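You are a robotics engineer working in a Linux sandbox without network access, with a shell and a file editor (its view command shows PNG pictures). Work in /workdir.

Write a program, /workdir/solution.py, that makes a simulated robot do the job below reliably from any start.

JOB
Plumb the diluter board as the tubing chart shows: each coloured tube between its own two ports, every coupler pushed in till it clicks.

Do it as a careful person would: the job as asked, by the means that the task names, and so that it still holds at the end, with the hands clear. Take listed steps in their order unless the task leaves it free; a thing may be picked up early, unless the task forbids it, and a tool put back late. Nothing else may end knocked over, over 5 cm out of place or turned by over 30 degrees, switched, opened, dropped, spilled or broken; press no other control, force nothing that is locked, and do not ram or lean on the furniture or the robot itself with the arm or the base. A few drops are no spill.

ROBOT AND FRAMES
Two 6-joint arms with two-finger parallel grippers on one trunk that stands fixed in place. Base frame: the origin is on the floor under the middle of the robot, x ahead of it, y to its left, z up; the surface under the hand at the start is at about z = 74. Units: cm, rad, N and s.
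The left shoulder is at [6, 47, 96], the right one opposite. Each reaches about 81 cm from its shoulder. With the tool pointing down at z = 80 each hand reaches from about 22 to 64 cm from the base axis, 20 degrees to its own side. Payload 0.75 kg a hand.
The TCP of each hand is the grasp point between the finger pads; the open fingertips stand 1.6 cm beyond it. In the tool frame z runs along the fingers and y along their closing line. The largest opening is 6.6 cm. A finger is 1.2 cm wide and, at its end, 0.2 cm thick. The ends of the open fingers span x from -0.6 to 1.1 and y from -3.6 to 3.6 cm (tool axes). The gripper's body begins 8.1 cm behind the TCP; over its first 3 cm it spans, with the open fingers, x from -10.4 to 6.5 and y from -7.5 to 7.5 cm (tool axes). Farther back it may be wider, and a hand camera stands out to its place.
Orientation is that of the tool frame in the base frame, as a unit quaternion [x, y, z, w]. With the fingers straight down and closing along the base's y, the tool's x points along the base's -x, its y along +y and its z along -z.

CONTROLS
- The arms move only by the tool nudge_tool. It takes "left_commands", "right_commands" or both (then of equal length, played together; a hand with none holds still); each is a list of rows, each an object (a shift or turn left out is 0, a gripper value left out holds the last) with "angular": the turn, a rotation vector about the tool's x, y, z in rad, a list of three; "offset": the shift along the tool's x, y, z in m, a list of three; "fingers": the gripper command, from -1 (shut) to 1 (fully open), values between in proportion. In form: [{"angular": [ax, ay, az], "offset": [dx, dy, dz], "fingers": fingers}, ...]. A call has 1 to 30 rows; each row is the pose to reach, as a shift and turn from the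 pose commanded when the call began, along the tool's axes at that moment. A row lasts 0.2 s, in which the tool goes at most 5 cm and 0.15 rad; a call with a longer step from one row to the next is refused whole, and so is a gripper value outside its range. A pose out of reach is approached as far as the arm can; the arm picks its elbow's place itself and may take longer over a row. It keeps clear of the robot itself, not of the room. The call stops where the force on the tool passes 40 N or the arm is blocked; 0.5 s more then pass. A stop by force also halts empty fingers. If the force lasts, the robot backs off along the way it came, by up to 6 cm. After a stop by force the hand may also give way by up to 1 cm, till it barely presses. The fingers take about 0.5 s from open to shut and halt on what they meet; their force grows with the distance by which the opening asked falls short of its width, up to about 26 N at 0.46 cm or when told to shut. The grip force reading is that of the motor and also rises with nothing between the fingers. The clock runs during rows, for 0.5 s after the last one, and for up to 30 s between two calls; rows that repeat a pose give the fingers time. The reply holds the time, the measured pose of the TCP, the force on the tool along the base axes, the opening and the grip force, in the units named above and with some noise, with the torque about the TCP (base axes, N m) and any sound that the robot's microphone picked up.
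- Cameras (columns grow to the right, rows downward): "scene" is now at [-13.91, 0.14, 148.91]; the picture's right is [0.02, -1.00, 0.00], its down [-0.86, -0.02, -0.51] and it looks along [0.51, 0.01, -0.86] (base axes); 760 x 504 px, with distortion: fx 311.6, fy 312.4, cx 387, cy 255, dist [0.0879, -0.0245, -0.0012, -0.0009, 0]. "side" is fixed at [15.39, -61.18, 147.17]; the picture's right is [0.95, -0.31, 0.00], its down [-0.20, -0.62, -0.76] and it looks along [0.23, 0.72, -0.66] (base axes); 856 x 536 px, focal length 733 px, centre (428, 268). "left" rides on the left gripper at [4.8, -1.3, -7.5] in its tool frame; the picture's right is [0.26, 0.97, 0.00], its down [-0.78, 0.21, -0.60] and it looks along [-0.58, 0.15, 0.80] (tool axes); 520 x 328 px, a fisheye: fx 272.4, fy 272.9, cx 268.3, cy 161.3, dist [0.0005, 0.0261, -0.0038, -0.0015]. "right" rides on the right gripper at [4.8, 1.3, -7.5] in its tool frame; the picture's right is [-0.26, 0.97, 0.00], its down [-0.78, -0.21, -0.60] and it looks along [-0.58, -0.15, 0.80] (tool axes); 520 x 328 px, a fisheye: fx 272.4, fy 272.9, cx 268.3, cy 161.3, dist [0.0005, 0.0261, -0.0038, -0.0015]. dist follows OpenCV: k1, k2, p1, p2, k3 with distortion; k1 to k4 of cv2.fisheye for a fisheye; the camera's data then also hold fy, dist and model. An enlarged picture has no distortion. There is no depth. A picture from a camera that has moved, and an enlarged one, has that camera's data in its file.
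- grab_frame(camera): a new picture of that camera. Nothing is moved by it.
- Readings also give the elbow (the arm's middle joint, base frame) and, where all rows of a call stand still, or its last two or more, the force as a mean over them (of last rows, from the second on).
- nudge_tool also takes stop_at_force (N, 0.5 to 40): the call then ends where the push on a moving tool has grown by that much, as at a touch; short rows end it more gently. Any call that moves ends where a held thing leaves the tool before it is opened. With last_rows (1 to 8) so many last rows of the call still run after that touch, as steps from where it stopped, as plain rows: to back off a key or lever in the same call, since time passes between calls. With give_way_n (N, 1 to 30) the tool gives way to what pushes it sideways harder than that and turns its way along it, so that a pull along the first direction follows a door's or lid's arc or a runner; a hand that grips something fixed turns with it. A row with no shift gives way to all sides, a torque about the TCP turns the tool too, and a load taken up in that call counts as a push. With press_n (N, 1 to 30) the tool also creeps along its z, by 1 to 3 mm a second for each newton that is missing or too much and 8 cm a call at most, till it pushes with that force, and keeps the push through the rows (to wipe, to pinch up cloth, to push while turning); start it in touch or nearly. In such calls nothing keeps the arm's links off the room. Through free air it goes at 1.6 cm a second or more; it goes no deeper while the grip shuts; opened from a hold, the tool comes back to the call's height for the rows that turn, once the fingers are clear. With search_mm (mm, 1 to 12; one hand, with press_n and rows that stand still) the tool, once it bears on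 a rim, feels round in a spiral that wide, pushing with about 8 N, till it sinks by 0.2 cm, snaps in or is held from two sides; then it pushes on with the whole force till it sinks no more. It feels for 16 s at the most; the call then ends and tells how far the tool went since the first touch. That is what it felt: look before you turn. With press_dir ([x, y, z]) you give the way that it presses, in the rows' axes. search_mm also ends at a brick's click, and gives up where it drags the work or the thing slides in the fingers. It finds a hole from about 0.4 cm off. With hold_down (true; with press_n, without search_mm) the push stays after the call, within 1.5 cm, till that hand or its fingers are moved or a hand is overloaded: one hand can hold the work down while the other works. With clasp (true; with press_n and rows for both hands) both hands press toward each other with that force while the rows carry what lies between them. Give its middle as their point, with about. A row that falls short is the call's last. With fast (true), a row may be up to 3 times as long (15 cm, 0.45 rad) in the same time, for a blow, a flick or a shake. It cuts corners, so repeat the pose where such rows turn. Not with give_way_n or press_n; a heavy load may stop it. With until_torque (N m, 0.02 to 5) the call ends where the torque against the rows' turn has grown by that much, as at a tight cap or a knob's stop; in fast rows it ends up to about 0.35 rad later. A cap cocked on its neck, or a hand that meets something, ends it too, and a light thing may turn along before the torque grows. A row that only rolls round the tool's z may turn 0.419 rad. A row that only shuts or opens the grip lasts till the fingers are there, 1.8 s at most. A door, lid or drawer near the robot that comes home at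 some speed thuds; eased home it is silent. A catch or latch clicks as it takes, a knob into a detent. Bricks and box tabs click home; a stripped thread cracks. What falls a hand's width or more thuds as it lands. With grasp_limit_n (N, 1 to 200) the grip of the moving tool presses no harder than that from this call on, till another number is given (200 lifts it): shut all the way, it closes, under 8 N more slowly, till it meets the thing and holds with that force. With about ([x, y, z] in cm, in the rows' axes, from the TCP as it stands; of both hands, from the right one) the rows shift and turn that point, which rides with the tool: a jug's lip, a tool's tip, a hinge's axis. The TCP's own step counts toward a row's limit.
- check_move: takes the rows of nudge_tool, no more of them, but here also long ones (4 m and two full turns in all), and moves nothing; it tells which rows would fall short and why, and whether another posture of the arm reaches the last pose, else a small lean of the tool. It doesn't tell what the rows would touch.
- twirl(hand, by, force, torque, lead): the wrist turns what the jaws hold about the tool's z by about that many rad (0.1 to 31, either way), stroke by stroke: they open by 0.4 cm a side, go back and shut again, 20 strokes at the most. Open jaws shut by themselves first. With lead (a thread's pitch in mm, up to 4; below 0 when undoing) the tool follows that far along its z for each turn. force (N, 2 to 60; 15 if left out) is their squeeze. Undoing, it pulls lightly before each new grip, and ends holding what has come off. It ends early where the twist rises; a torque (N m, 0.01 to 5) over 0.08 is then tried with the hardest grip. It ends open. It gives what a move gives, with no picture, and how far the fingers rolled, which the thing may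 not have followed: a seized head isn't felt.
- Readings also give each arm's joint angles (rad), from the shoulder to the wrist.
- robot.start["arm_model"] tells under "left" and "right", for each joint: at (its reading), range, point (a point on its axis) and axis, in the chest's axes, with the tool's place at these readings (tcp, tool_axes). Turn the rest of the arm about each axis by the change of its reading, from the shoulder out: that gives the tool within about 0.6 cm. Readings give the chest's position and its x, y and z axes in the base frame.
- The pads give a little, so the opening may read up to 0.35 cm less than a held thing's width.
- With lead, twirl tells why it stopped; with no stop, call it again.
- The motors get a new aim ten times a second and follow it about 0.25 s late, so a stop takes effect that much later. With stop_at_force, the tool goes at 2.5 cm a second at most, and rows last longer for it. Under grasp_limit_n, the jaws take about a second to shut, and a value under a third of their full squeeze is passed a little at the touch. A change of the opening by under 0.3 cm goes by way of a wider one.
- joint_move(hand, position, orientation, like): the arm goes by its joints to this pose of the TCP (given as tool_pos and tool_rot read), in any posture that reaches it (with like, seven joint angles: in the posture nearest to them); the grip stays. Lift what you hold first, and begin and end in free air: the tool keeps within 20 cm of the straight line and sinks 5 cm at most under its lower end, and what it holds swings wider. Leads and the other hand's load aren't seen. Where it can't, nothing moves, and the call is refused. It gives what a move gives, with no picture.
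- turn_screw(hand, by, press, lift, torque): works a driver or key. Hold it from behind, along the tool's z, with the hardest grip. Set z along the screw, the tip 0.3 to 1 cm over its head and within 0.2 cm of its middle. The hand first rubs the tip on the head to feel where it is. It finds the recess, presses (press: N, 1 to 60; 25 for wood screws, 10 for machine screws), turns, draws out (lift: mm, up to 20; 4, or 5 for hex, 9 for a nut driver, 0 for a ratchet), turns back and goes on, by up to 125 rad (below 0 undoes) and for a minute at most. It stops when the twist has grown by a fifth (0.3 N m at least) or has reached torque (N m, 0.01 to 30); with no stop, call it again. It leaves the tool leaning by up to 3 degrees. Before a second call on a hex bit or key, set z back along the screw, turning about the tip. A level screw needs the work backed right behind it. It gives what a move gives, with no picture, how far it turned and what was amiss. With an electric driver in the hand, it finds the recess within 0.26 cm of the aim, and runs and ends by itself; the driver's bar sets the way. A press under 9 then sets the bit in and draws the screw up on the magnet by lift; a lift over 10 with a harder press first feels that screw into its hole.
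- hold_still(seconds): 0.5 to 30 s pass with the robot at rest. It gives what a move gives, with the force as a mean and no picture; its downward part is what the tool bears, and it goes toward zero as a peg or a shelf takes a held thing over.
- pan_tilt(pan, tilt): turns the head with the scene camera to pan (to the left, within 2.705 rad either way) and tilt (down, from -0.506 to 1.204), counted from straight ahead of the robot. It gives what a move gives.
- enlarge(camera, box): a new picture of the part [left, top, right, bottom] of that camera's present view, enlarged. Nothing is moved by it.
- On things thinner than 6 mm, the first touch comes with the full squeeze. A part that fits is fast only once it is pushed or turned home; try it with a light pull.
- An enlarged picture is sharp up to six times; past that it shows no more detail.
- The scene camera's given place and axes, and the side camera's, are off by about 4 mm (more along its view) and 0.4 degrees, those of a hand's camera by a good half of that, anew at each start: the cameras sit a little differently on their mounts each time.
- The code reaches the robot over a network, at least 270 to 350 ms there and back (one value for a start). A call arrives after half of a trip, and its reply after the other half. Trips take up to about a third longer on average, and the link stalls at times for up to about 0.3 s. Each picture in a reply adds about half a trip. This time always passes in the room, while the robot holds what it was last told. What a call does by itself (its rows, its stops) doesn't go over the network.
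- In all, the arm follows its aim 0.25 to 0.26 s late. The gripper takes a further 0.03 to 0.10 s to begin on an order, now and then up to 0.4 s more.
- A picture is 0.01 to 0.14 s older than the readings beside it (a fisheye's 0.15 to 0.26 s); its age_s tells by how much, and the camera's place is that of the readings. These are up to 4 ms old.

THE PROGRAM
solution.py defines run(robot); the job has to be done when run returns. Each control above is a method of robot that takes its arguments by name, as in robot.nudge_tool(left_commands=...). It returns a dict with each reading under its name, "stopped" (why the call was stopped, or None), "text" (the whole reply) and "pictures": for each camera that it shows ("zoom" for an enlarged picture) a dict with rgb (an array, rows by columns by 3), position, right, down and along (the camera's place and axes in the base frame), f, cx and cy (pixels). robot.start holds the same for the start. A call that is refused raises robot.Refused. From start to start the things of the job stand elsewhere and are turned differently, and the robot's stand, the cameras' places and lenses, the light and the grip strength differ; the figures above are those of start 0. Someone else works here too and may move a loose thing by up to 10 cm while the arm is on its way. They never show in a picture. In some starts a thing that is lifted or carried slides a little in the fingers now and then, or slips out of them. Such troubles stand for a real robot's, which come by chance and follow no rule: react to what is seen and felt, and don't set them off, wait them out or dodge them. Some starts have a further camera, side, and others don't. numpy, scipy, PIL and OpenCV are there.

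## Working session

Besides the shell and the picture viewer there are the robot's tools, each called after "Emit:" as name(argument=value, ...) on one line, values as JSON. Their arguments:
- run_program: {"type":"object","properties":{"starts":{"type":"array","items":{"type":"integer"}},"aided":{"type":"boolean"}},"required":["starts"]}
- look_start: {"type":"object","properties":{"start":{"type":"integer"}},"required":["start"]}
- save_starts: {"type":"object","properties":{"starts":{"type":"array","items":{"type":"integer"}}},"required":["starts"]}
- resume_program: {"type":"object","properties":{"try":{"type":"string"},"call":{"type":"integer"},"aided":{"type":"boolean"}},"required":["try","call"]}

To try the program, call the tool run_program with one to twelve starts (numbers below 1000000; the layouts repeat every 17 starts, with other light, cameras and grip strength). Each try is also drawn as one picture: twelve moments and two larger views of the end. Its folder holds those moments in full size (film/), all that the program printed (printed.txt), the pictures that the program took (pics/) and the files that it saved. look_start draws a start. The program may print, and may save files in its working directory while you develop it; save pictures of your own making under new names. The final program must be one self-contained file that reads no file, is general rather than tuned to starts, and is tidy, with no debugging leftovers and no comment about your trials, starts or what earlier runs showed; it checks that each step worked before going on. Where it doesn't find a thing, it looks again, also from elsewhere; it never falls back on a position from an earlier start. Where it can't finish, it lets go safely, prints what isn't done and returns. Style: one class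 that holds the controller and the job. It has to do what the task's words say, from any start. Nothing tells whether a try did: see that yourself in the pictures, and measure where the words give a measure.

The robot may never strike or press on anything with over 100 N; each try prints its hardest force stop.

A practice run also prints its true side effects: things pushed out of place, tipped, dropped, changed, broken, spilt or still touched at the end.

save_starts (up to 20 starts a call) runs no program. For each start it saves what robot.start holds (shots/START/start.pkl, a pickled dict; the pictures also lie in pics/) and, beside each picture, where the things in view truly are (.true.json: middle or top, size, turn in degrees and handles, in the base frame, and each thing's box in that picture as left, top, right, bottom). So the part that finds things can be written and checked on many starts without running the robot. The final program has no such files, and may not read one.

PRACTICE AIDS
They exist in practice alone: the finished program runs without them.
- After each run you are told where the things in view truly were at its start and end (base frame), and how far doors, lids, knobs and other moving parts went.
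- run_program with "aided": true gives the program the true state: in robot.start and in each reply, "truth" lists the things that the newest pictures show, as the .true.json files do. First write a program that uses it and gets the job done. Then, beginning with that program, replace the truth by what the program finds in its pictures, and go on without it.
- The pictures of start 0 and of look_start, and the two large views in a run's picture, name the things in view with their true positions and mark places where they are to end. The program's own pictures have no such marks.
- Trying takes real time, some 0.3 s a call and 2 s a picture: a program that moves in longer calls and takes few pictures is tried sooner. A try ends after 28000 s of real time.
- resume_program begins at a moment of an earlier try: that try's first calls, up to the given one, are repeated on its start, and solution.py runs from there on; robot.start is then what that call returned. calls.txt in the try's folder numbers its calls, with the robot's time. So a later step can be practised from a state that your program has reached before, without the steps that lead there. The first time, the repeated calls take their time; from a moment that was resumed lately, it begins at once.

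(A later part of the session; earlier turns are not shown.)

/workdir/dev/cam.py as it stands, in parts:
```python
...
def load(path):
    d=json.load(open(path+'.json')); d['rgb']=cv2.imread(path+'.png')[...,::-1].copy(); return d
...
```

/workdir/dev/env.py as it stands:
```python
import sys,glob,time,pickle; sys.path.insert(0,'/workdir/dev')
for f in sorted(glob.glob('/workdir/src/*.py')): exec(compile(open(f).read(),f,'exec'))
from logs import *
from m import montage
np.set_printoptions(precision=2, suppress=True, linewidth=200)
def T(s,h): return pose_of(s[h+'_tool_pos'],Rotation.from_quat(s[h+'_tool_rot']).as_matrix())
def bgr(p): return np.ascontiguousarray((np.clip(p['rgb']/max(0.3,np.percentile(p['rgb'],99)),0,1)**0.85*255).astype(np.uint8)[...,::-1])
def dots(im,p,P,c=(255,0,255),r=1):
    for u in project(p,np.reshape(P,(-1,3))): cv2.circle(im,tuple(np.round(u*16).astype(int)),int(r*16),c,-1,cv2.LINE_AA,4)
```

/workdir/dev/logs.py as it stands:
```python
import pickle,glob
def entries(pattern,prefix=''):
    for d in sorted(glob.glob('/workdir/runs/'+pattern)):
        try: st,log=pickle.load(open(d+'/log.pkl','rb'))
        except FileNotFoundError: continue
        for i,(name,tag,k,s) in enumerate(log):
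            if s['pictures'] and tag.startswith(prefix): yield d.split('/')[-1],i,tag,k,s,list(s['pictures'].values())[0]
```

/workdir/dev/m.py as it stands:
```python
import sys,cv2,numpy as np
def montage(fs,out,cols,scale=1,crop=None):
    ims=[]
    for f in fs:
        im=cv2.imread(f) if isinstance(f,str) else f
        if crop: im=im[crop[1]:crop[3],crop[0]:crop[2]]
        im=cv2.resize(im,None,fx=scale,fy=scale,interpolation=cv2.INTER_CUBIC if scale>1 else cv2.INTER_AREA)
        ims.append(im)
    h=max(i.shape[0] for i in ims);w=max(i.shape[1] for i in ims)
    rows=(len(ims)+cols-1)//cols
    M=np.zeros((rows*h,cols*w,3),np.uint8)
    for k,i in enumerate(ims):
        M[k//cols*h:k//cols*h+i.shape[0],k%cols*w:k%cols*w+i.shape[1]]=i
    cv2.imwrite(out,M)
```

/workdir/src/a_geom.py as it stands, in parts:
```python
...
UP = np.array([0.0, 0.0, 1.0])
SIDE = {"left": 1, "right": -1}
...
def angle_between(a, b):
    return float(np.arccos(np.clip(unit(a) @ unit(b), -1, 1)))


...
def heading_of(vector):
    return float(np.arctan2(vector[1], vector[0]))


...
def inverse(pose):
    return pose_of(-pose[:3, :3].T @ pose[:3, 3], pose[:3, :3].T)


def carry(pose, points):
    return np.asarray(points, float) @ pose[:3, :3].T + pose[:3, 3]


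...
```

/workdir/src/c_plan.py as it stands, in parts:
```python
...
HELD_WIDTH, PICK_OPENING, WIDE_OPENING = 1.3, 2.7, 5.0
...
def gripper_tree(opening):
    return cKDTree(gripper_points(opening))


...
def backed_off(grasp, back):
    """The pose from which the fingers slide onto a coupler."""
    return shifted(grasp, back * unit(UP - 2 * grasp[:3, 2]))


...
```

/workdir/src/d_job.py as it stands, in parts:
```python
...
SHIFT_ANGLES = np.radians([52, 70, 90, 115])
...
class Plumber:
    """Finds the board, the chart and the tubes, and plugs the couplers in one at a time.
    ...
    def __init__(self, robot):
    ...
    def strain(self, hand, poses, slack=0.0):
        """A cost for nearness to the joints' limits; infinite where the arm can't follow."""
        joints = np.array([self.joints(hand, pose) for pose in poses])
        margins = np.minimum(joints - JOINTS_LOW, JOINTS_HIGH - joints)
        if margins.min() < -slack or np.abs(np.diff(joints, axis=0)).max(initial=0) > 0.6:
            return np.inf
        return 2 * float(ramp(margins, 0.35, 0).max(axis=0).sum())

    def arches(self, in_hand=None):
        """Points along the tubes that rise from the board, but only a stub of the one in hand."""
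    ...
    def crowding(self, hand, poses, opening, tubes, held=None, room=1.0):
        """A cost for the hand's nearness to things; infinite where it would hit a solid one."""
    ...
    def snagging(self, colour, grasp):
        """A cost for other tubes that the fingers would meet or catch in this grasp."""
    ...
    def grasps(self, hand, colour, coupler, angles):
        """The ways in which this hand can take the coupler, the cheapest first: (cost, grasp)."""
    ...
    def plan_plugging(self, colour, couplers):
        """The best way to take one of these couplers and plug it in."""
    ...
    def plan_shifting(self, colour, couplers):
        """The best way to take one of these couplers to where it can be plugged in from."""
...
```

```bash
cd /workdir; python dev/p1.py 2>&1 | tail -110
```

```text
== start 0 [51.2  6. ]
 blue   2.9 l -23,13>SA h-90 | 1.2 l -14,10>FI h10 0s
 green  5.4 l -17,23>VI h-90 | 3.5 r -18,-15>FO h80 0s
 black  6.9 l -25,25>CO h-80 | 1.4 r -24,-13>MA h80 0s
 yellow 12.2 l -12,17>VO h-30 | 1.0 r -16,-19>MB h80 6s
 red    SHIFT 5.1 l a90 -15,1>-19,18 | 2.1 l -19,18>SB h-110 | 0.4 l -15,8>CI h30 7s
== start 1 [56.2  1. ]
 blue   5.6 l -23,13>SA h-70 | 3.1 l -14,10>FI h0 0s
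 green  6.7 l -19,18>VI h-80 | 3.6 r -17,-16>FO h70 0s
 black  2.0 r -24,-26>MA h70 | 2.4 l -17,-4>CO h-80 1s
 yellow SHIFT 10.9 r a90 -14,-2>-23,-18 | 4.2 r -23,-18>MB h90 | 0.8 r -14,-7>VO h-10 6s
 red    SHIFT 6.3 l a90 -17,5>-23,18 | 2.8 l -23,18>SB h-90 | 0.5 l -15,8>CI h10 7s
== start 2 [51.2 -4. ]
 blue   6.7 r -23,-21>FI h80 | 0.9 l -14,9>SA h0 0s
 green  SHIFT 9.0 l a70 -21,16>-23,18 | 6.4 r -19,-9>VI h100 | 6.4 r -18,8>FO h90 8s
 black  4.2 l -22,25>CO h-80 | 1.4 r -24,-13>MA h80 0s
 yellow SHIFT 7.7 r a90 -10,-9>-23,-18 | 2.0 r -23,-18>MB h100 | 0.5 r -14,-7>VO h-30 7s
 red    SHIFT 7.5 l a90 -15,7>-23,18 | 3.6 l -23,18>SB h-100 | 0.8 l -15,7>CI h10 8s
== start 3 [56.2  1. ]
 green  6.1 l -17,23>VI h-80 | 3.5 r -16,-17>FO h70 0s
 blue   7.4 l -22,10>SA h-70 | 3.2 l -14,11>FI h0 0s
 black  4.1 r -28,-13>MA h70 | 1.9 l -14,-2>CO h-10 0s
 yellow SHIFT 7.4 r a90 -19,-16>-23,-18 | 4.8 r -23,-18>MB h90 | 1.1 r -14,-7>VO h-10 13s
 red    SHIFT 8.9 l a115 -14,-2>-15,18 | 4.4 l -15,18>SB h-90 | 0.5 l -14,8>CI h10 8s
== start 4 [51.2  1. ]
 green  5.0 l -23,18>VI h-90 | 2.5 r -15,-18>FO h80 0s
 blue   5.6 l -24,11>SA h-80 | 2.0 l -14,10>FI h0 1s
 black  SHIFT 9.2 r a90 -28,-21>-19,-18 | 1.8 r -19,-18>MA h80 | 0.8 l -16,-3>CO h-80 4s
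 red    SHIFT 4.9 l a90 -16,6>-23,18 | 2.0 l -23,18>SB h-100 | 0.5 l -14,7>CI h20 10s
 yellow SHIFT 8.2 r a90 -13,-5>-23,-18 | 3.0 r -23,-18>MB h100 | 0.7 r -14,-7>VO h-20 7s
== start 5 [56.2  1. ]
 green  6.0 l -21,23>VI h-80 | 3.5 r -16,-17>FO h70 0s
 blue   SHIFT 6.9 l a90 -23,3>-23,18 | 3.9 l -23,18>SA h-70 | 3.1 l -14,9>FI h0 9s
 black  2.2 r -27,-18>MA h70 | 1.9 l -14,-1>CO h-10 1s
 yellow SHIFT 11.1 r a90 -11,-4>-23,-18 | 3.9 r -23,-18>MB h90 | 0.8 r -14,-7>VO h-10 5s
 red    SHIFT 6.3 l a90 -15,7>-23,18 | 2.9 l -23,18>SB h-90 | 0.5 l -14,7>CI h10 8s
== start 6 [51.2  6. ]
 green  4.8 l -18,23>VI h-90 | 3.4 r -17,-16>FO h80 0s
 blue   4.9 l -25,10>SA h-90 | 1.5 l -14,10>FI h-0 0s
 black  SHIFT 8.9 l a90 -29,11>-15,18 | 2.7 l -15,18>CO h-80 | 1.6 r -23,-11>MA h70 3s
 red    SHIFT 6.8 r a90 -15,-18>-23,-18 | 4.0 l -15,6>SB h-110 | 0.4 l -15,7>CI h30 9s
 yellow SHIFT 12.4 l a70 -13,-2>-23,-18 | 5.4 r -23,-18>MB h100 | 0.7 r -14,-7>VO h0 6s
== start 7 [51.2  1. ]
 green  6.3 l -12,23>VI h-90 | 3.7 r -21,-10>FO h80 0s
 blue   SHIFT 11.3 l a90 -10,1>-23,18 | 4.2 l -23,18>SA h-80 | 2.0 l -13,8>FI h0 8s
 black  7.4 r -27,-20>MA h80 | 0.6 l -14,-2>CO h-80 0s
 yellow 11.1 l -20,23>VO h-30 | 1.0 r -17,-18>MB h70 6s
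 red    SHIFT 5.8 l a90 -15,2>-23,18 | 1.9 l -23,18>SB h-100 | 0.5 l -15,7>CI h20 9s
== start 8 [56.2 -4. ]
 green  SHIFT 8.0 r a90 -20,-2>-23,-18 | 4.9 r -23,-18>VI h80 | 8.6 r -16,9>FO h70 6s
 blue   SHIFT 9.3 l a90 -24,6>-23,18 | 6.0 l -23,18>SA h-70 | 4.4 l -14,10>FI h-10 11s
 black  1.9 r -29,-22>MA h70 | 1.2 r -15,-2>CO h10 0s
 yellow SHIFT 7.7 r a90 -10,-8>-23,-18 | 2.3 r -23,-18>MB h90 | 0.5 r -14,-7>VO h-20 5s
 red    SHIFT 9.9 l a90 -20,8>-23,18 | 6.5 l -23,18>SB h-90 | 0.7 l -14,7>CI h-0 9s
== start 9 [56.2  6. ]
 blue   5.3 l -24,8>SA h-70 | 2.1 l -14,10>FI h10 0s
 green  5.6 l -18,18>VI h-80 | 6.1 r -17,-16>FO h60 0s
 black  2.9 l -27,19>CO h-80 | 1.4 r -24,-13>MA h70 0s
 yellow 13.0 l -14,16>VO h-20 | 0.7 r -13,-22>MB h70 4s
 red    SHIFT 5.4 l a90 -17,2>-23,18 | 2.1 l -23,18>SB h-90 | 0.4 l -14,7>CI h30 6s
== start 10 [56.2  1. ]
 blue   4.0 l -24,16>SA h-70 | 3.2 l -15,11>FI h0 0s
 green  6.3 l -15,23>VI h-80 | 3.5 r -16,-17>FO h70 0s
 black  2.1 r -29,-22>MA h70 | 2.2 l -15,-3>CO h-80 0s
 yellow SHIFT 8.6 r a90 -12,-11>-23,-18 | 4.8 r -23,-18>MB h90 | 1.1 r -14,-7>VO h-10 7s
 red    SHIFT 7.3 l a90 -16,4>-23,18 | 3.0 l -23,18>SB h-90 | 0.5 l -15,7>CI h10 7s
== start 11 [56.2  1. ]
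 green  8.1 l -21,14>VI h-80 | 3.7 r -19,-14>FO h70 5s
 blue   SHIFT 6.8 l a90 -24,4>-19,18 | 3.8 l -19,18>SA h-70 | 3.2 l -15,11>FI h0 7s
 black  4.7 r -18,-30>MA h70 | 1.7 l -12,1>CO h-80 0s
 yellow SHIFT 10.2 r a90 -10,-9>-23,-18 | 4.2 r -23,-18>MB h90 | 0.8 r -14,-7>VO h-10 5s
 red    SHIFT 7.0 l a115 -15,3>-19,18 | 3.0 l -19,18>SB h-90 | 0.6 l -14,7>CI h10 6s
== start 12 [56.2  1. ]
 blue   6.5 l -23,12>SA h-70 | 3.1 l -14,10>FI h-0 0s
 green  7.1 l -19,16>VI h-80 | 3.5 r -16,-17>FO h70 0s
 black  2.1 r -26,-28>MA h70 | 2.5 l -17,-5>CO h-80 0s
 yellow SHIFT 9.7 r a115 -11,-6>-15,-18 | 6.0 r -15,-18>MB h90 | 0.5 r -14,-10>VO h-10 5s
 red    SHIFT 9.4 l a90 -16,-0>-23,18 | 3.2 l -23,18>SB h-90 | 0.6 l -14,7>CI h10 6s
== start 13 [51.2 -9. ]
 blue   8.5 r -26,-21>FI h90 | 1.2 l -14,9>SA h0 3s
 green  8.9 r -20,-3>VI h90 | 6.2 r -15,10>FO h80 5s
 black  1.8 r -17,-28>MA h90 | 0.7 r -18,-6>CO h0 0s
 red    10.3 r -18,-12>SB h80 | 0.8 l -19,17>CI h0 5s
 yellow SHIFT 5.4 r a90 -10,-14>-19,-18 | 2.2 r -19,-18>MB h90 | 0.4 r -14,-10>VO h-30 4s
== start 14 [51.2 -4. ]
 blue   6.6 r -23,-19>FI h80 | 1.0 l -14,9>SA h0 0s
 green  7.1 l -18,22>VI h-90 | 1.9 r -18,-15>FO h80 0s
 black  SHIFT 8.5 r a90 -27,-20>-15,-18 | 1.5 r -15,-18>MA h90 | 0.8 r -15,-3>CO h10 3s
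 yellow 6.0 r -11,-16>MB h110 | 0.4 r -16,-9>VO h-30 0s
 red    SHIFT 6.3 l a90 -16,12>-23,18 | 3.5 l -23,18>SB h-100 | 0.7 l -15,8>CI h10 7s
== start 15 [56.2  1. ]
 green  6.8 l -21,17>VI h-80 | 3.5 r -16,-17>FO h70 0s
 blue   SHIFT 9.6 l a70 -24,7>-19,18 | 4.1 l -19,18>SA h-70 | 3.1 l -14,10>FI h0 9s
 black  2.2 r -29,-20>MA h70 | 1.9 l -14,-1>CO h-10 0s
 yellow 12.7 l -14,25>VO h-40 | 0.7 r -16,-19>MB h70 3s
 red    SHIFT 6.0 l a90 -15,8>-23,18 | 2.9 l -23,18>SB h-90 | 0.6 l -14,7>CI h10 7s
== start 16 [51.2 -4. ]
 blue   6.8 r -23,-25>FI h80 | 1.3 l -14,10>SA h0 0s
 green  6.8 l -23,20>VI h-90 | 1.8 r -16,-17>FO h80 0s
 black  SHIFT 7.1 r a90 -27,-19>-15,-18 | 1.4 r -15,-18>MA h90 | 1.0 r -15,-2>CO h10 4s
 red    SHIFT 7.3 l a90 -17,7>-23,18 | 4.0 l -23,18>SB h-100 | 1.0 l -14,7>CI h10 8s
 yellow SHIFT 5.4 r a90 -13,-5>-23,-18 | 2.0 r -23,-18>MB h100 | 0.4 r -14,-7>VO h-30 6s
```

```bash
cd /workdir; python dev/s.py 016_start7 0 330 '^(>|<|!!|seen|SIGHT|grip|fit_port)' | cut -c1-210
```

```text
===== 016_start7
9.8 #2 > find_board_and_chart
11.3 #6 < find_board_and_chart True 
11.3 #6 > calibrate left
19.0 #9 fit_port pic4 d [0.00 -0.57 0.33] n [-0.01 0.00 1.00]
19.0 #9 fit_port pic4 d [-0.10 -0.15 0.69] n [0.01 -0.02 1.00]
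19.0 #9 < calibrate True 
25.8 #10 > calibrate right
31.6 #13 fit_port pic6 d [-0.38 -0.06 1.60] n [-0.01 0.06 1.00]
31.6 #13 fit_port pic6 NONE
36.8 #15 fit_port pic7 d [-0.04 0.17 0.07] n [-0.02 0.08 1.00]
36.8 #15 fit_port pic7 d [0.03 -0.17 -0.02] n [-0.01 0.06 1.00]
36.8 #15 < calibrate True 
43.0 #17 seen blue pic8 [37.58 -27.83 74.74] [-0.04 -1.00 -0.00] true-seen [1.52 0.23 -0.04]
43.0 #17 seen blue pic8 [39.64 1.67 74.74] [0.18 0.98 -0.00] true-seen [1.66 0.63 -0.04]
43.0 #17 seen green pic8 [27.80 -1.44 74.74] [-0.35 -0.94 -0.00] true-seen [1.50 0.54 -0.04]
43.0 #17 seen green pic8 [37.37 23.29 74.74] [0.38 0.92 -0.00] true-seen [1.73 1.01 -0.04]
43.0 #17 seen red pic8 [32.96 -22.23 74.74] [-0.02 -1.00 -0.00] true-seen [1.54 0.23 -0.04]
43.0 #17 seen red pic8 [34.14 2.45 74.74] [0.00 1.00 -0.00] true-seen [1.66 0.55 -0.04]
43.0 #17 seen yellow pic8 [36.28 -1.03 74.74] [0.25 -0.97 -0.00] true-seen [1.62 0.63 -0.04]
43.0 #17 seen yellow pic8 [30.05 22.83 74.74] [-0.20 0.98 -0.00] true-seen [1.65 0.97 -0.04]
43.0 #17 seen black pic8 [22.95 -19.66 74.74] [-0.07 -1.00 -0.00] true-seen [1.55 0.46 -0.04]
43.0 #17 seen black pic8 [23.32 17.94 74.74] [0.06 1.00 -0.00] true-seen [1.58 0.86 -0.04]
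43.0 #17 > advance green PLAN 15.3 l a52 -12,23>valve in h-90
43.0 #17 > approach green PLAN 15.3 l a52 -12,23>valve in h-90
57.0 #20 < approach (PLAN 15.3 l a52 -12,23>valve in h-90, ([37.40 23.81 74.74], [0.41 0.90 0.15])) 
57.0 #20 > pick left green PLAN 15.3 l a52 -12,23>valve in h-90 ([37.40 23.81 74.74], [0.41 0.90 0.15])
65.1 #25 grip l 0 -> 1.28 33.10
65.1 #25 < pick True 
65.1 #25 > deliver left green [27.80 -1.44 74.74]
76.7 #27 > plug left green valve in
76.7 #27 > find_port left green valve in
76.7 #28 fit_port pic12 d [-0.72 -0.07 -0.21] n [-0.04 -0.03 1.00]
76.7 #28 SIGHT tip-port(fwd,left,up) [-1.90 0.60 2.04] tilt [4.51 -2.47] held [0.54 0.02 1.74] a50.8 y-0.1 
76.7 #28 < find_port ([44.03 -3.57 77.89], [-0.04 -0.03 1.00]) 
76.7 #28 > line_up left green valve in [44.03 -3.57 77.89] [-0.04 -0.03 1.00]
81.6 #31 fit_port pic13 d [0.07 -0.02 0.08] n [-0.04 -0.03 1.00]
81.6 #31 SIGHT tip-port(fwd,left,up) [-0.01 -0.17 0.95] tilt [0.42 -0.11] held [0.53 0.03 1.76] a50.6 y-0.0 
86.1 #34 fit_port pic14 d [-0.01 0.01 -0.01] n [-0.04 -0.03 1.00]
86.1 #34 SIGHT tip-port(fwd,left,up) [-0.04 -0.00 0.59] tilt [0.23 -0.12] held [0.54 0.02 1.75] a50.5 y0.1 
86.1 #34 < line_up ([44.09 -3.58 77.96], [-0.04 -0.03 1.00]) 
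89.1 #36 fit_port pic15 d [0.00 -0.01 -0.02] n [-0.04 -0.04 1.00]
89.1 #36 SIGHT tip-port(fwd,left,up) [0.10 0.21 -0.18] tilt [1.60 0.33] held [0.53 0.03 1.75] a49.6 y0.2 
92.5 #39 fit_port pic16 d [0.03 0.03 -0.02] n [-0.04 -0.04 1.00]
92.5 #39 SIGHT tip-port(fwd,left,up) [0.35 0.67 1.25] tilt [0.83 1.72] held [0.53 0.03 1.75] a50.7 y0.1 
92.5 #39 > line_up left green valve in [44.12 -3.57 77.92] [-0.04 -0.04 1.00]
95.0 #41 fit_port pic17 d [0.00 -0.00 0.01] n [-0.04 -0.04 1.00]
95.0 #41 SIGHT tip-port(fwd,left,up) [0.03 0.05 1.12] tilt [0.08 0.31] held [0.54 0.03 1.74] a50.6 y0.1 
99.6 #44 fit_port pic18 d [-0.03 -0.02 0.01] n [-0.04 -0.04 1.00]
99.6 #44 SIGHT tip-port(fwd,left,up) [-0.06 0.00 0.52] tilt [-0.24 0.06] held [0.54 0.02 1.74] a50.7 y0.3 
99.6 #44 < line_up ([44.09 -3.59 77.94], [-0.04 -0.04 1.00]) 
102.6 #46 fit_port pic19 d [-0.01 -0.02 -0.03] n [-0.04 -0.04 1.00]
102.6 #46 SIGHT tip-port(fwd,left,up) [0.10 0.18 -0.18] tilt [1.39 -0.09] held [0.53 0.03 1.76] a49.5 y0.4 
106.0 #49 fit_port pic20 d [0.07 0.02 -0.00] n [-0.04 -0.03 1.00]
106.0 #49 SIGHT tip-port(fwd,left,up) [0.36 0.59 1.08] tilt [0.57 0.91] held [0.54 0.03 1.75] a50.7 y0.2 
106.0 #49 > line_up left green valve in [44.15 -3.58 77.91] [-0.04 -0.03 1.00]
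108.7 #51 fit_port pic21 d [-0.01 0.01 0.02] n [-0.04 -0.03 1.00]
108.7 #51 SIGHT tip-port(fwd,left,up) [0.00 -0.02 0.95] tilt [-0.44 -0.15] held [0.54 0.03 1.76] a51.0 y0.0 
117.3 #56 fit_port pic22 d [-0.01 -0.04 -0.02] n [-0.04 -0.03 1.00]
117.3 #56 SIGHT tip-port(fwd,left,up) [-0.05 -0.01 0.60] tilt [0.17 0.04] held [0.54 0.03 1.75] a50.7 y0.2 
117.3 #56 < line_up ([44.12 -3.61 77.92], [-0.04 -0.03 1.00]) 
120.3 #58 fit_port pic23 d [-0.06 0.00 0.05] n [-0.04 -0.03 1.00]
120.3 #58 SIGHT tip-port(fwd,left,up) [0.12 0.01 -0.43] tilt [-0.54 0.13] held [0.55 0.03 1.72] a51.7 y0.3 
120.3 #58 > push_home left [44.07 -3.61 77.97] [-0.04 -0.03 1.00]
123.4 #59 !! None heard: snap
123.4 #59 < push_home None 
124.6 #60 < plug True 
124.6 #60 < deliver True 
124.6 #60 > let_go left
125.8 #61 grip l 2.70 -> 2.77 0.00
127.5 #62 < let_go None 
135.3 #64 < advance None 
135.3 #65 seen blue pic24 [37.58 -27.82 74.74] [-0.04 -1.00 -0.00] true-seen [1.52 0.22 -0.04]
135.3 #65 seen blue pic24 [39.63 1.67 74.74] [0.18 0.98 -0.00] true-seen [1.67 0.63 -0.04]
135.3 #65 seen green pic24 [33.62 -15.42 75.89] [-0.24 -0.36 -0.90] true-seen [1.38 0.32 -0.09]
135.3 #65 seen red pic24 [33.01 -22.32 74.74] [-0.00 -1.00 -0.00] true-seen [1.49 0.32 -0.04]
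135.3 #65 seen red pic24 [34.13 2.44 74.74] [0.01 1.00 -0.00] true-seen [1.67 0.56 -0.04]
135.3 #65 seen yellow pic24 [30.06 22.83 74.74] [-0.20 0.98 -0.00] true-seen [1.64 0.97 -0.04]
135.3 #65 seen yellow pic24 [36.29 -1.09 74.74] [0.23 -0.97 -0.00] true-seen [1.61 0.69 -0.04]
135.3 #65 seen black pic24 [22.94 -19.66 74.74] [-0.09 -1.00 -0.00] true-seen [1.56 0.46 -0.04]
135.3 #65 seen black pic24 [23.32 17.96 74.74] [0.08 1.00 -0.00] true-seen [1.58 0.84 -0.04]
135.3 #65 > advance green PLAN 2.4 r a52 -16,-16>filter out h80
135.3 #65 > approach green PLAN 2.4 r a52 -16,-16>filter out h80
159.4 #72 < approach (PLAN 2.3 r a52 -16,-16>filter out h80, ([32.66 -15.59 75.14], [-0.47 -0.52 -0.72])) 
159.4 #72 > pick right green PLAN 2.3 r a52 -16,-16>filter out h80 ([32.66 -15.59 75.14], [-0.47 -0.52 -0.72])
170.3 #79 grip r 0 -> 1.28 33.70
170.3 #79 < pick True 
170.3 #79 > deliver right green [45.13 -1.88 94.11]
174.7 #80 > plug right green filter out
174.7 #80 > find_port right green filter out
174.7 #81 fit_port pic31 d [-2.03 1.04 -1.18] n [-0.02 0.08 1.00]
174.7 #81 SIGHT tip-port(fwd,left,up) [-2.84 -1.87 2.90] tilt [3.21 3.48] held [0.77 0.02 1.63] a53.1 y1.0 
174.7 #81 < find_port ([51.92 -4.45 76.92], [-0.02 0.08 1.00]) 
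174.7 #81 > line_up right green filter out [51.92 -4.45 76.92] [-0.02 0.08 1.00]
177.9 #83 fit_port pic32 d [0.21 0.31 0.32] n [-0.02 0.08 1.00]
177.9 #83 SIGHT tip-port(fwd,left,up) [-0.44 0.17 0.43] tilt [-1.01 0.93] held [0.79 0.02 1.61] a53.8 y1.3 
184.5 #87 fit_port pic33 d [-0.02 0.02 0.02] n [-0.02 0.07 1.00]
184.5 #87 SIGHT tip-port(fwd,left,up) [0.15 -0.01 0.58] tilt [3.67 -0.42] held [0.77 0.01 1.62] a50.4 y0.7 
191.0 #91 fit_port pic34 d [0.16 -0.16 0.01] n [-0.02 0.08 1.00]
191.0 #91 SIGHT tip-port(fwd,left,up) [0.18 0.20 0.50] tilt [-0.73 -0.19] held [0.73 0.00 1.73] a50.9 y0.5 
199.8 #96 fit_port pic35 d [-0.04 0.02 -0.01] n [-0.02 0.08 1.00]
199.8 #96 SIGHT tip-port(fwd,left,up) [-0.04 -0.00 0.56] tilt [0.01 0.07] held [0.73 -0.00 1.72] a50.9 y0.5 
199.8 #96 < line_up ([52.24 -4.26 77.26], [-0.02 0.08 1.00]) 
202.7 #98 fit_port pic36 d [-0.05 0.08 0.03] n [-0.02 0.08 1.00]
202.7 #98 SIGHT tip-port(fwd,left,up) [0.04 0.01 -0.37] tilt [-0.03 0.28] held [0.74 0.00 1.69] a51.2 y0.7 
202.7 #98 > push_home right [52.19 -4.18 77.29] [-0.02 0.08 1.00]
206.1 #99 !! None heard: snap
206.1 #99 < push_home None 
207.3 #100 < plug True 
207.3 #100 < deliver True 
207.3 #100 > let_go right
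208.6 #101 grip r 2.70 -> 2.66 0.10
210.2 #102 < let_go None 
217.0 #103 < advance None 
217.0 #104 seen blue pic37 [37.58 -27.84 74.74] [-0.04 -1.00 -0.00] true-seen [1.52 0.24 -0.04]
217.0 #104 seen blue pic37 [39.63 1.67 74.74] [0.18 0.98 -0.00] true-seen [1.67 0.63 -0.04]
217.0 #104 seen red pic37 [33.01 -22.30 74.74] [-0.00 -1.00 -0.00] true-seen [1.49 0.30 -0.04]
217.0 #104 seen red pic37 [34.17 2.35 74.74] [0.04 1.00 -0.00] true-seen [1.63 0.65 -0.04]
217.0 #104 seen yellow pic37 [36.31 -1.03 74.74] [0.27 -0.96 -0.00] true-seen [1.59 0.63 -0.04]
217.0 #104 seen yellow pic37 [30.07 22.84 74.74] [-0.19 0.98 -0.00] true-seen [1.63 0.96 -0.04]
217.0 #104 seen black pic37 [22.95 -19.65 74.74] [-0.07 -1.00 -0.00] true-seen [1.55 0.45 -0.04]
217.0 #104 seen black pic37 [23.32 17.90 74.74] [0.07 1.00 -0.00] true-seen [1.58 0.90 -0.04]
217.0 #104 > advance blue PLAN 22.5 r a52 -12,-28>filter in h70
217.0 #104 > approach blue PLAN 22.5 r a52 -12,-28>filter in h70
224.9 #106 < approach (PLAN 22.5 r a52 -12,-28>filter in h70, ([38.12 -27.70 75.41], [0.01 -1.00 -0.02])) 
224.9 #106 > pick right blue PLAN 22.5 r a52 -12,-28>filter in h70 ([38.12 -27.70 75.41], [0.01 -1.00 -0.02])
239.9 #115 grip r 0 -> 1.28 32.80
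239.9 #115 < pick True 
239.9 #115 > deliver right blue [39.63 1.67 74.74]
249.5 #117 > plug right blue filter in
249.5 #117 > find_port right blue filter in
249.5 #118 fit_port pic42 d [-0.76 1.43 -0.33] n [-0.05 0.08 1.00]
249.5 #118 SIGHT tip-port(fwd,left,up) [-2.23 -4.50 0.22] tilt [-2.06 2.01] held [0.54 0.00 1.67] a50.7 y0.5 
249.5 #118 < find_port ([53.18 7.93 77.77], [-0.05 0.08 1.00]) 
249.5 #118 > line_up right blue filter in [53.18 7.93 77.77] [-0.05 0.08 1.00]
251.5 #119 !! stopped in row 3 (right hand): the force on the tool passed its limit at 42 N (the readings are from after the stop) 
251.5 #119 < line_up None 
251.5 #119 < plug False 
251.5 #119 < deliver False 
251.5 #119 > put_down right blue [39.63 1.67 74.74]
251.5 #119 < put_down None 
251.5 #119 > let_go right
252.7 #120 grip r 2.70 -> 2.46 0.00
254.3 #121 < let_go None 
255.8 #122 !! stopped in row 4 (right hand): the force on the tool passed its limit at 40 N (the readings are from after the stop) 
259.0 #124 !! stopped in row 4 (right hand): the force on the tool passed its limit at 40 N (the readings are from after the stop) 
262.7 #126 !! stopped in row 4 (right hand): the force on the tool passed its limit at 40 N (the readings are from after the stop) 
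264.4 #127 < advance None 
264.4 #128 seen blue pic43 [39.99 15.42 74.74] [-0.88 0.47 -0.00] true-seen [1.41 0.68 0.56]
264.4 #128 seen red pic43 [33.01 -22.32 74.74] [-0.00 -1.00 -0.00] true-seen [1.49 0.32 -0.04]
264.4 #128 seen red pic43 [34.20 2.36 74.74] [0.06 1.00 -0.00] true-seen [1.60 0.64 -0.04]
264.4 #128 seen yellow pic43 [36.29 -1.09 74.74] [0.23 -0.97 -0.00] true-seen [1.61 0.59 -0.04]
264.4 #128 seen yellow pic43 [30.07 22.82 74.74] [-0.20 0.98 -0.00] true-seen [1.63 0.98 -0.04]
264.4 #128 seen black pic43 [22.95 -19.65 74.74] [-0.08 -1.00 -0.00] true-seen [1.55 0.45 -0.04]
264.4 #128 seen black pic43 [23.30 17.99 74.74] [0.07 1.00 -0.00] true-seen [1.60 0.81 -0.04]
264.4 #128 > search blue
278.7 #133 !! None left hand out of reach, approached as far as the arm can: row 3 (row 3: the arm would meet the other arm; short by 1.0 cm and 0.017 rad)
312.1 #144 < search None 
312.1 #144 > advance blue NOPLAN
312.1 #144 > approach blue NOPLAN
312.1 #144 < approach None 
316.1 #145 < advance None 
316.1 #146 seen blue pic51 [39.08 15.92 74.74] [-0.82 0.58 -0.00] true-seen [1.42 0.68 0.46]
316.1 #146 seen red pic51 [33.01 -22.32 74.74] [-0.00 -1.00 -0.00] true-seen [1.49 0.32 -0.04]
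316.1 #146 seen red pic51 [34.12 2.40 74.74] [-0.01 1.00 -0.00] true-seen [1.68 0.60 -0.04]
316.1 #146 seen yellow pic51 [36.28 -1.06 74.74] [0.25 -0.97 -0.00] true-seen [1.62 0.56 -0.04]
316.1 #146 seen yellow pic51 [30.07 22.83 74.74] [-0.20 0.98 -0.00] true-seen [1.63 0.97 -0.04]
316.1 #146 seen black pic51 [22.94 -19.65 74.74] [-0.08 -1.00 -0.00] true-seen [1.56 0.45 -0.04]
316.1 #146 seen black pic51 [23.32 18.00 74.74] [0.07 1.00 -0.00] true-seen [1.58 0.80 -0.04]
316.1 #146 > advance blue PLAN 45.7 l a115 -10,15>-23,13 h-20
316.1 #146 > approach blue PLAN 45.7 l a115 -10,15>-23,13 h-20
```

View /workdir/runs/016_start7/film.png

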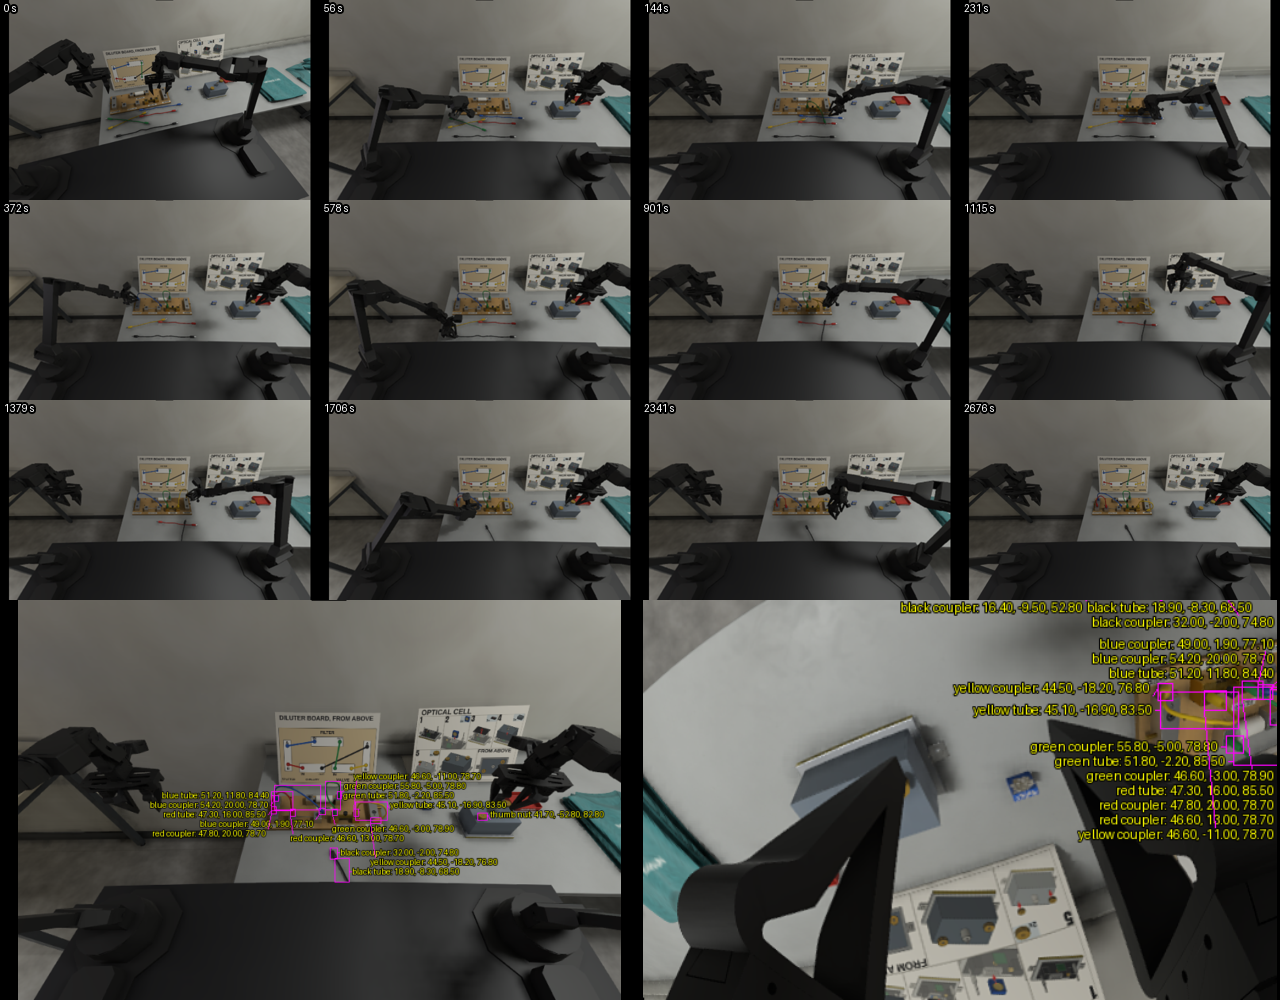

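```bash
cd /workdir; cat dev/env.py; cat > dev/st.py <<'E'
exec(open('/workdir/dev/env.py').read())
def state(run,n):
    d='/workdir/runs/%s/'%run; P=Plumber.__new__(Plumber); f=open(d+'states.pkl','rb')
    while True:
        k,st=pickle.load(f)
        if k==n: break
    P.lenses=pickle.load(open(d+'lenses.pkl','rb'))
    class R: start=dict(st['readings'],pictures=P.lenses)
    P.__init__(R()); P.__dict__.update(st); return P
def B(P,p): return carry(inverse(P.board),p)
def show(P,o):
    if o['cost']==np.inf: return 'NOPLAN'
    b=lambda p:'%.0f,%.0f'%tuple(B(P,carry(p,o['held'][0]))[:2])
    return '%.1f %s a%.0f %s>%s h%.0f'%(o['cost'],o['hand'][0],np.degrees(angle_between(o['held'][1],UP)),b(o['start']),o['port'] or b(o['final']),np.degrees(heading_of(o['final'][:3,2])))
E
cat > dev/q1.py <<'E'
exec(open('/workdir/dev/st.py').read())
P=state(sys.argv[1],int(sys.argv[2])); col=sys.argv[3]
print('drift',P.drift,'len',P.length, 'board',P.board[:2,3],heading_of(P.board[:3,0]))
for c in P.loose[col]:
    print('coupler',B(P,c[0]),c[1])
    for hand in SIDE:
        for cost,g in P.grasps(hand,col,c,SHIFT_ANGLES)[:3]:
            poses=[backed_off(g,b) for b in (0,2,4,6)]
            print('  ',hand,'a%.0f'%np.degrees(angle_between(g[:3,2],c[1])),'%.1f'%cost,'strain %.1f'%P.strain(hand,poses),'crowd0 %.1f'%P.crowding(hand,poses,PICK_OPENING,[]),'crowd %.1f'%P.crowding(hand,poses,PICK_OPENING,P.arches(col)),'snag %.1f'%P.snagging(col,g),
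              {o:'%.1f'%gripper_tree(PICK_OPENING).query(carry(inverse(g),p))[0].min() for o,p in P.lying.items() if len(p)})
print(show(P,P.plan_plugging(col,P.loose[col]))); print(show(P,P.plan_shifting(col,P.loose[col])))
E
python dev/q1.py 016_start7 17 green; python dev/q1.py 016_start7 17 blue;  python dev/q1.py 016_start7 104 blue; python dev/q1.py 016_start5 15 green; python dev/q1.py 016_start12 81 green
```

```text
import sys,glob,time,pickle; sys.path.insert(0,'/workdir/dev')
for f in sorted(glob.glob('/workdir/src/*.py')): exec(compile(open(f).read(),f,'exec'))
from logs import *
from m import montage
np.set_printoptions(precision=2, suppress=True, linewidth=200)
def T(s,h): return pose_of(s[h+'_tool_pos'],Rotation.from_quat(s[h+'_tool_rot']).as_matrix())
def bgr(p): return np.ascontiguousarray((np.clip(p['rgb']/max(0.3,np.percentile(p['rgb'],99)),0,1)**0.85*255).astype(np.uint8)[...,::-1])
def dots(im,p,P,c=(255,0,255),r=1):
    for u in project(p,np.reshape(P,(-1,3))): cv2.circle(im,tuple(np.round(u*16).astype(int)),int(r*16),c,-1,cv2.LINE_AA,4)
drift {'left': array([2.3 , 0.66, 0.01]), 'right': array([ 2.55, -0.2 , -0.01])} len {'blue': 29.571376183743414, 'green': 26.520246419828265, 'red': 24.707098566858242, 'yellow': 24.65972561205055, 'black': 37.60732767593812} board [49.14  0.5 ] 0.0005106951931476307
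coupler [-21.35  -1.93  74.74] [-0.35 -0.94 -0.  ]
   left a52 9.0 strain 0.0 crowd0 0.0 crowd 0.0 snag 9.0 {'blue': '6.0', 'green': '0.6', 'red': '2.7', 'yellow': '2.0', 'black': '0.4'}
   left a70 9.0 strain 0.0 crowd0 0.0 crowd 0.0 snag 9.0 {'blue': '7.8', 'green': '0.7', 'red': '3.2', 'yellow': '4.9', 'black': '0.4'}
   left a90 9.3 strain 0.3 crowd0 0.0 crowd 0.0 snag 9.0 {'blue': '8.5', 'green': '0.7', 'red': '3.7', 'yellow': '5.3', 'black': '0.4'}
   right a90 9.2 strain 0.2 crowd0 0.0 crowd 0.0 snag 9.0 {'blue': '8.5', 'green': '0.7', 'red': '3.7', 'yellow': '5.3', 'black': '0.4'}
   right a115 10.6 strain 1.6 crowd0 0.0 crowd 0.0 snag 9.0 {'blue': '9.0', 'green': '0.6', 'red': '3.9', 'yellow': '5.7', 'black': '0.4'}
   right a90 11.5 strain 0.1 crowd0 1.0 crowd 1.0 snag 8.8 {'blue': '9.0', 'green': '0.7', 'red': '3.9', 'yellow': '5.7', 'black': '0.4'}
coupler [-11.77  22.8   74.74] [ 0.38  0.92 -0.  ]
   left a52 9.0 strain 0.0 crowd0 0.0 crowd 0.0 snag 9.0 {'blue': '8.1', 'green': '0.7', 'red': '4.8', 'yellow': '2.1', 'black': '0.5'}
   left a70 9.0 strain 0.0 crowd0 0.0 crowd 0.0 snag 9.0 {'blue': '10.6', 'green': '0.7', 'red': '8.6', 'yellow': '3.5', 'black': '0.4'}
   left a90 9.0 strain 0.0 crowd0 0.0 crowd 0.0 snag 9.0 {'blue': '14.8', 'green': '0.7', 'red': '13.8', 'yellow': '4.0', 'black': '0.5'}
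15.3 l a52 -12,23>valve in h-90
17.4 r a90 -21,-2>-23,-18 h-104
drift {'left': array([2.3 , 0.66, 0.01]), 'right': array([ 2.55, -0.2 , -0.01])} len {'blue': 29.571376183743414, 'green': 26.520246419828265, 'red': 24.707098566858242, 'yellow': 24.65972561205055, 'black': 37.60732767593812} board [49.14  0.5 ] 0.0005106951931476307
coupler [-11.58 -28.33  74.74] [-0.04 -1.   -0.  ]
   right a115 4.8 strain 0.0 crowd0 1.0 crowd 1.0 snag 2.2 {'blue': '0.5', 'green': '25.7', 'red': '4.4', 'yellow': '24.8', 'black': '0.9'}
   right a115 5.3 strain 0.2 crowd0 0.0 crowd 0.0 snag 5.0 {'blue': '0.5', 'green': '25.5', 'red': '4.3', 'yellow': '24.8', 'black': '0.7'}
   right a90 7.5 strain 0.0 crowd0 0.0 crowd 0.0 snag 7.5 {'blue': '0.6', 'green': '19.0', 'red': '3.8', 'yellow': '17.7', 'black': '0.6'}
coupler [-9.51  1.17 74.74] [ 0.18  0.98 -0.  ]
19.3 r a52 -12,-28>filter in h70
NOPLAN
drift {'left': array([2.3 , 0.66, 0.01]), 'right': array([ 2.55, -0.2 , -0.01])} len {'blue': 29.580196931431193, 'green': 26.520246419828265, 'red': 24.782293468252202, 'yellow': 24.71671611424337, 'black': 37.61817348088912} board [49.14  0.5 ] 0.0005106951931476307
coupler [-11.58 -28.34  74.74] [-0.04 -1.   -0.  ]
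   right a70 0.0 strain 0.0 crowd0 0.0 crowd 0.0 snag 0.0 {'blue': '0.5', 'red': '3.3', 'yellow': '12.7', 'black': '1.5'}
   right a90 0.0 strain 0.0 crowd0 0.0 crowd 0.0 snag 0.0 {'blue': '0.5', 'red': '3.9', 'yellow': '17.8', 'black': '1.5'}
   right a52 0.3 strain 0.0 crowd0 0.3 crowd 0.3 snag 0.0 {'blue': '0.5', 'red': '2.5', 'yellow': '8.8', 'black': '1.6'}
coupler [-9.51  1.17 74.74] [ 0.18  0.98 -0.  ]
22.5 r a52 -12,-28>filter in h70
NOPLAN
drift {'left': array([0.63, 0.01, 0.15]), 'right': array([0.38, 0.01, 0.09])} len {'blue': 29.76314850480807, 'green': 26.90132753301377, 'red': 24.865588800549663, 'yellow': 24.79884374286708, 'black': 37.9492537931413} board [55.7  1. ] -0.0006188088046919654
coupler [-19.77  -3.77  74.74] [ 0.06 -1.   -0.  ]
   left a70 9.1 strain 0.1 crowd0 0.0 crowd 0.0 snag 9.0 {'blue': '0.1', 'green': '0.5', 'red': '2.7', 'yellow': '6.1', 'black': '0.5'}
   left a52 10.0 strain 1.0 crowd0 0.0 crowd 0.0 snag 9.0 {'blue': '0.1', 'green': '0.5', 'red': '2.6', 'yellow': '5.2', 'black': '0.5'}
   left a90 11.0 strain 2.0 crowd0 0.0 crowd 0.0 snag 9.0 {'blue': '0.2', 'green': '0.6', 'red': '2.8', 'yellow': '6.2', 'black': '0.5'}
   right a115 9.0 strain 0.0 crowd0 0.0 crowd 0.0 snag 9.0 {'blue': '0.1', 'green': '0.5', 'red': '2.7', 'yellow': '6.1', 'black': '0.5'}
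   right a90 9.6 strain 0.6 crowd0 0.0 crowd 0.0 snag 9.0 {'blue': '0.2', 'green': '0.6', 'red': '2.8', 'yellow': '6.2', 'black': '0.5'}
   right a115 11.6 strain 0.0 crowd0 1.0 crowd 1.0 snag 9.0 {'blue': '0.2', 'green': '0.5', 'red': '2.3', 'yellow': '5.7', 'black': '0.6'}
coupler [-20.5   23.13  74.74] [ 0.01  1.   -0.  ]
   left a115 7.0 strain 0.0 crowd0 1.0 crowd 1.0 snag 4.4 {'blue': '18.2', 'green': '0.5', 'red': '15.3', 'yellow': '3.8', 'black': '0.8'}
   left a70 8.5 strain 0.0 crowd0 0.0 crowd 0.0 snag 8.5 {'blue': '7.9', 'green': '0.5', 'red': '7.2', 'yellow': '3.5', 'black': '0.6'}
   left a90 8.7 strain 0.0 crowd0 0.0 crowd 0.0 snag 8.7 {'blue': '13.2', 'green': '0.5', 'red': '12.0', 'yellow': '3.6', 'black': '0.6'}
15.0 l a52 -21,23>valve in h-80
18.1 r a115 -20,-4>-15,-8 h101
drift {'left': array([ 0.09, -0.45,  0.16]), 'right': array([ 0.28, -0.75,  0.09])} len {'blue': 29.71838252707666, 'green': 26.740406551684796, 'red': 24.698825039067202, 'yellow': 24.741857334860168, 'black': 37.77243842292541} board [55.9  1.5] -0.00011081012568319362
coupler [-18.99  16.13  74.74] [ 0.  1. -0.]
   left a90 8.7 strain 0.0 crowd0 0.0 crowd 0.0 snag 8.7 {'green': '0.6', 'red': '11.7', 'yellow': '3.7', 'black': '0.6'}
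   left a70 9.0 strain 0.0 crowd0 0.0 crowd 0.0 snag 9.0 {'green': '0.5', 'red': '6.7', 'yellow': '4.0', 'black': '0.5'}
   left a115 9.6 strain 0.6 crowd0 0.0 crowd 0.0 snag 9.0 {'green': '0.6', 'red': '14.9', 'yellow': '3.6', 'black': '0.5'}
   right a52 14.0 strain 2.4 crowd0 1.0 crowd 1.0 snag 9.0 {'green': '0.6', 'red': '2.9', 'yellow': '4.3', 'black': '0.5'}
coupler [-18.94 -10.61  74.74] [ 0.02 -1.   -0.  ]
   left a52 10.1 strain 1.1 crowd0 0.0 crowd 0.0 snag 9.0 {'green': '0.5', 'red': '2.9', 'yellow': '5.0', 'black': '0.5'}
   left a70 10.5 strain 1.5 crowd0 0.0 crowd 0.0 snag 9.0 {'green': '0.5', 'red': '3.4', 'yellow': '5.4', 'black': '0.5'}
   left a52 12.7 strain 1.1 crowd0 1.0 crowd 1.0 snag 9.0 {'green': '0.5', 'red': '2.5', 'yellow': '4.1', 'black': '0.6'}
   right a90 8.9 strain 0.0 crowd0 0.0 crowd 0.0 snag 8.9 {'green': '0.6', 'red': '3.6', 'yellow': '5.9', 'black': '0.6'}
   right a115 9.4 strain 0.4 crowd0 0.0 crowd 0.0 snag 9.0 {'green': '0.5', 'red': '4.0', 'yellow': '6.4', 'black': '0.5'}
   right a70 9.8 strain 0.8 crowd0 0.0 crowd 0.0 snag 9.0 {'green': '0.5', 'red': '3.4', 'yellow': '5.4', 'black': '0.5'}
16.1 l a52 -19,16>valve in h-80
17.5 l a90 -19,16>-23,18 h98
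```

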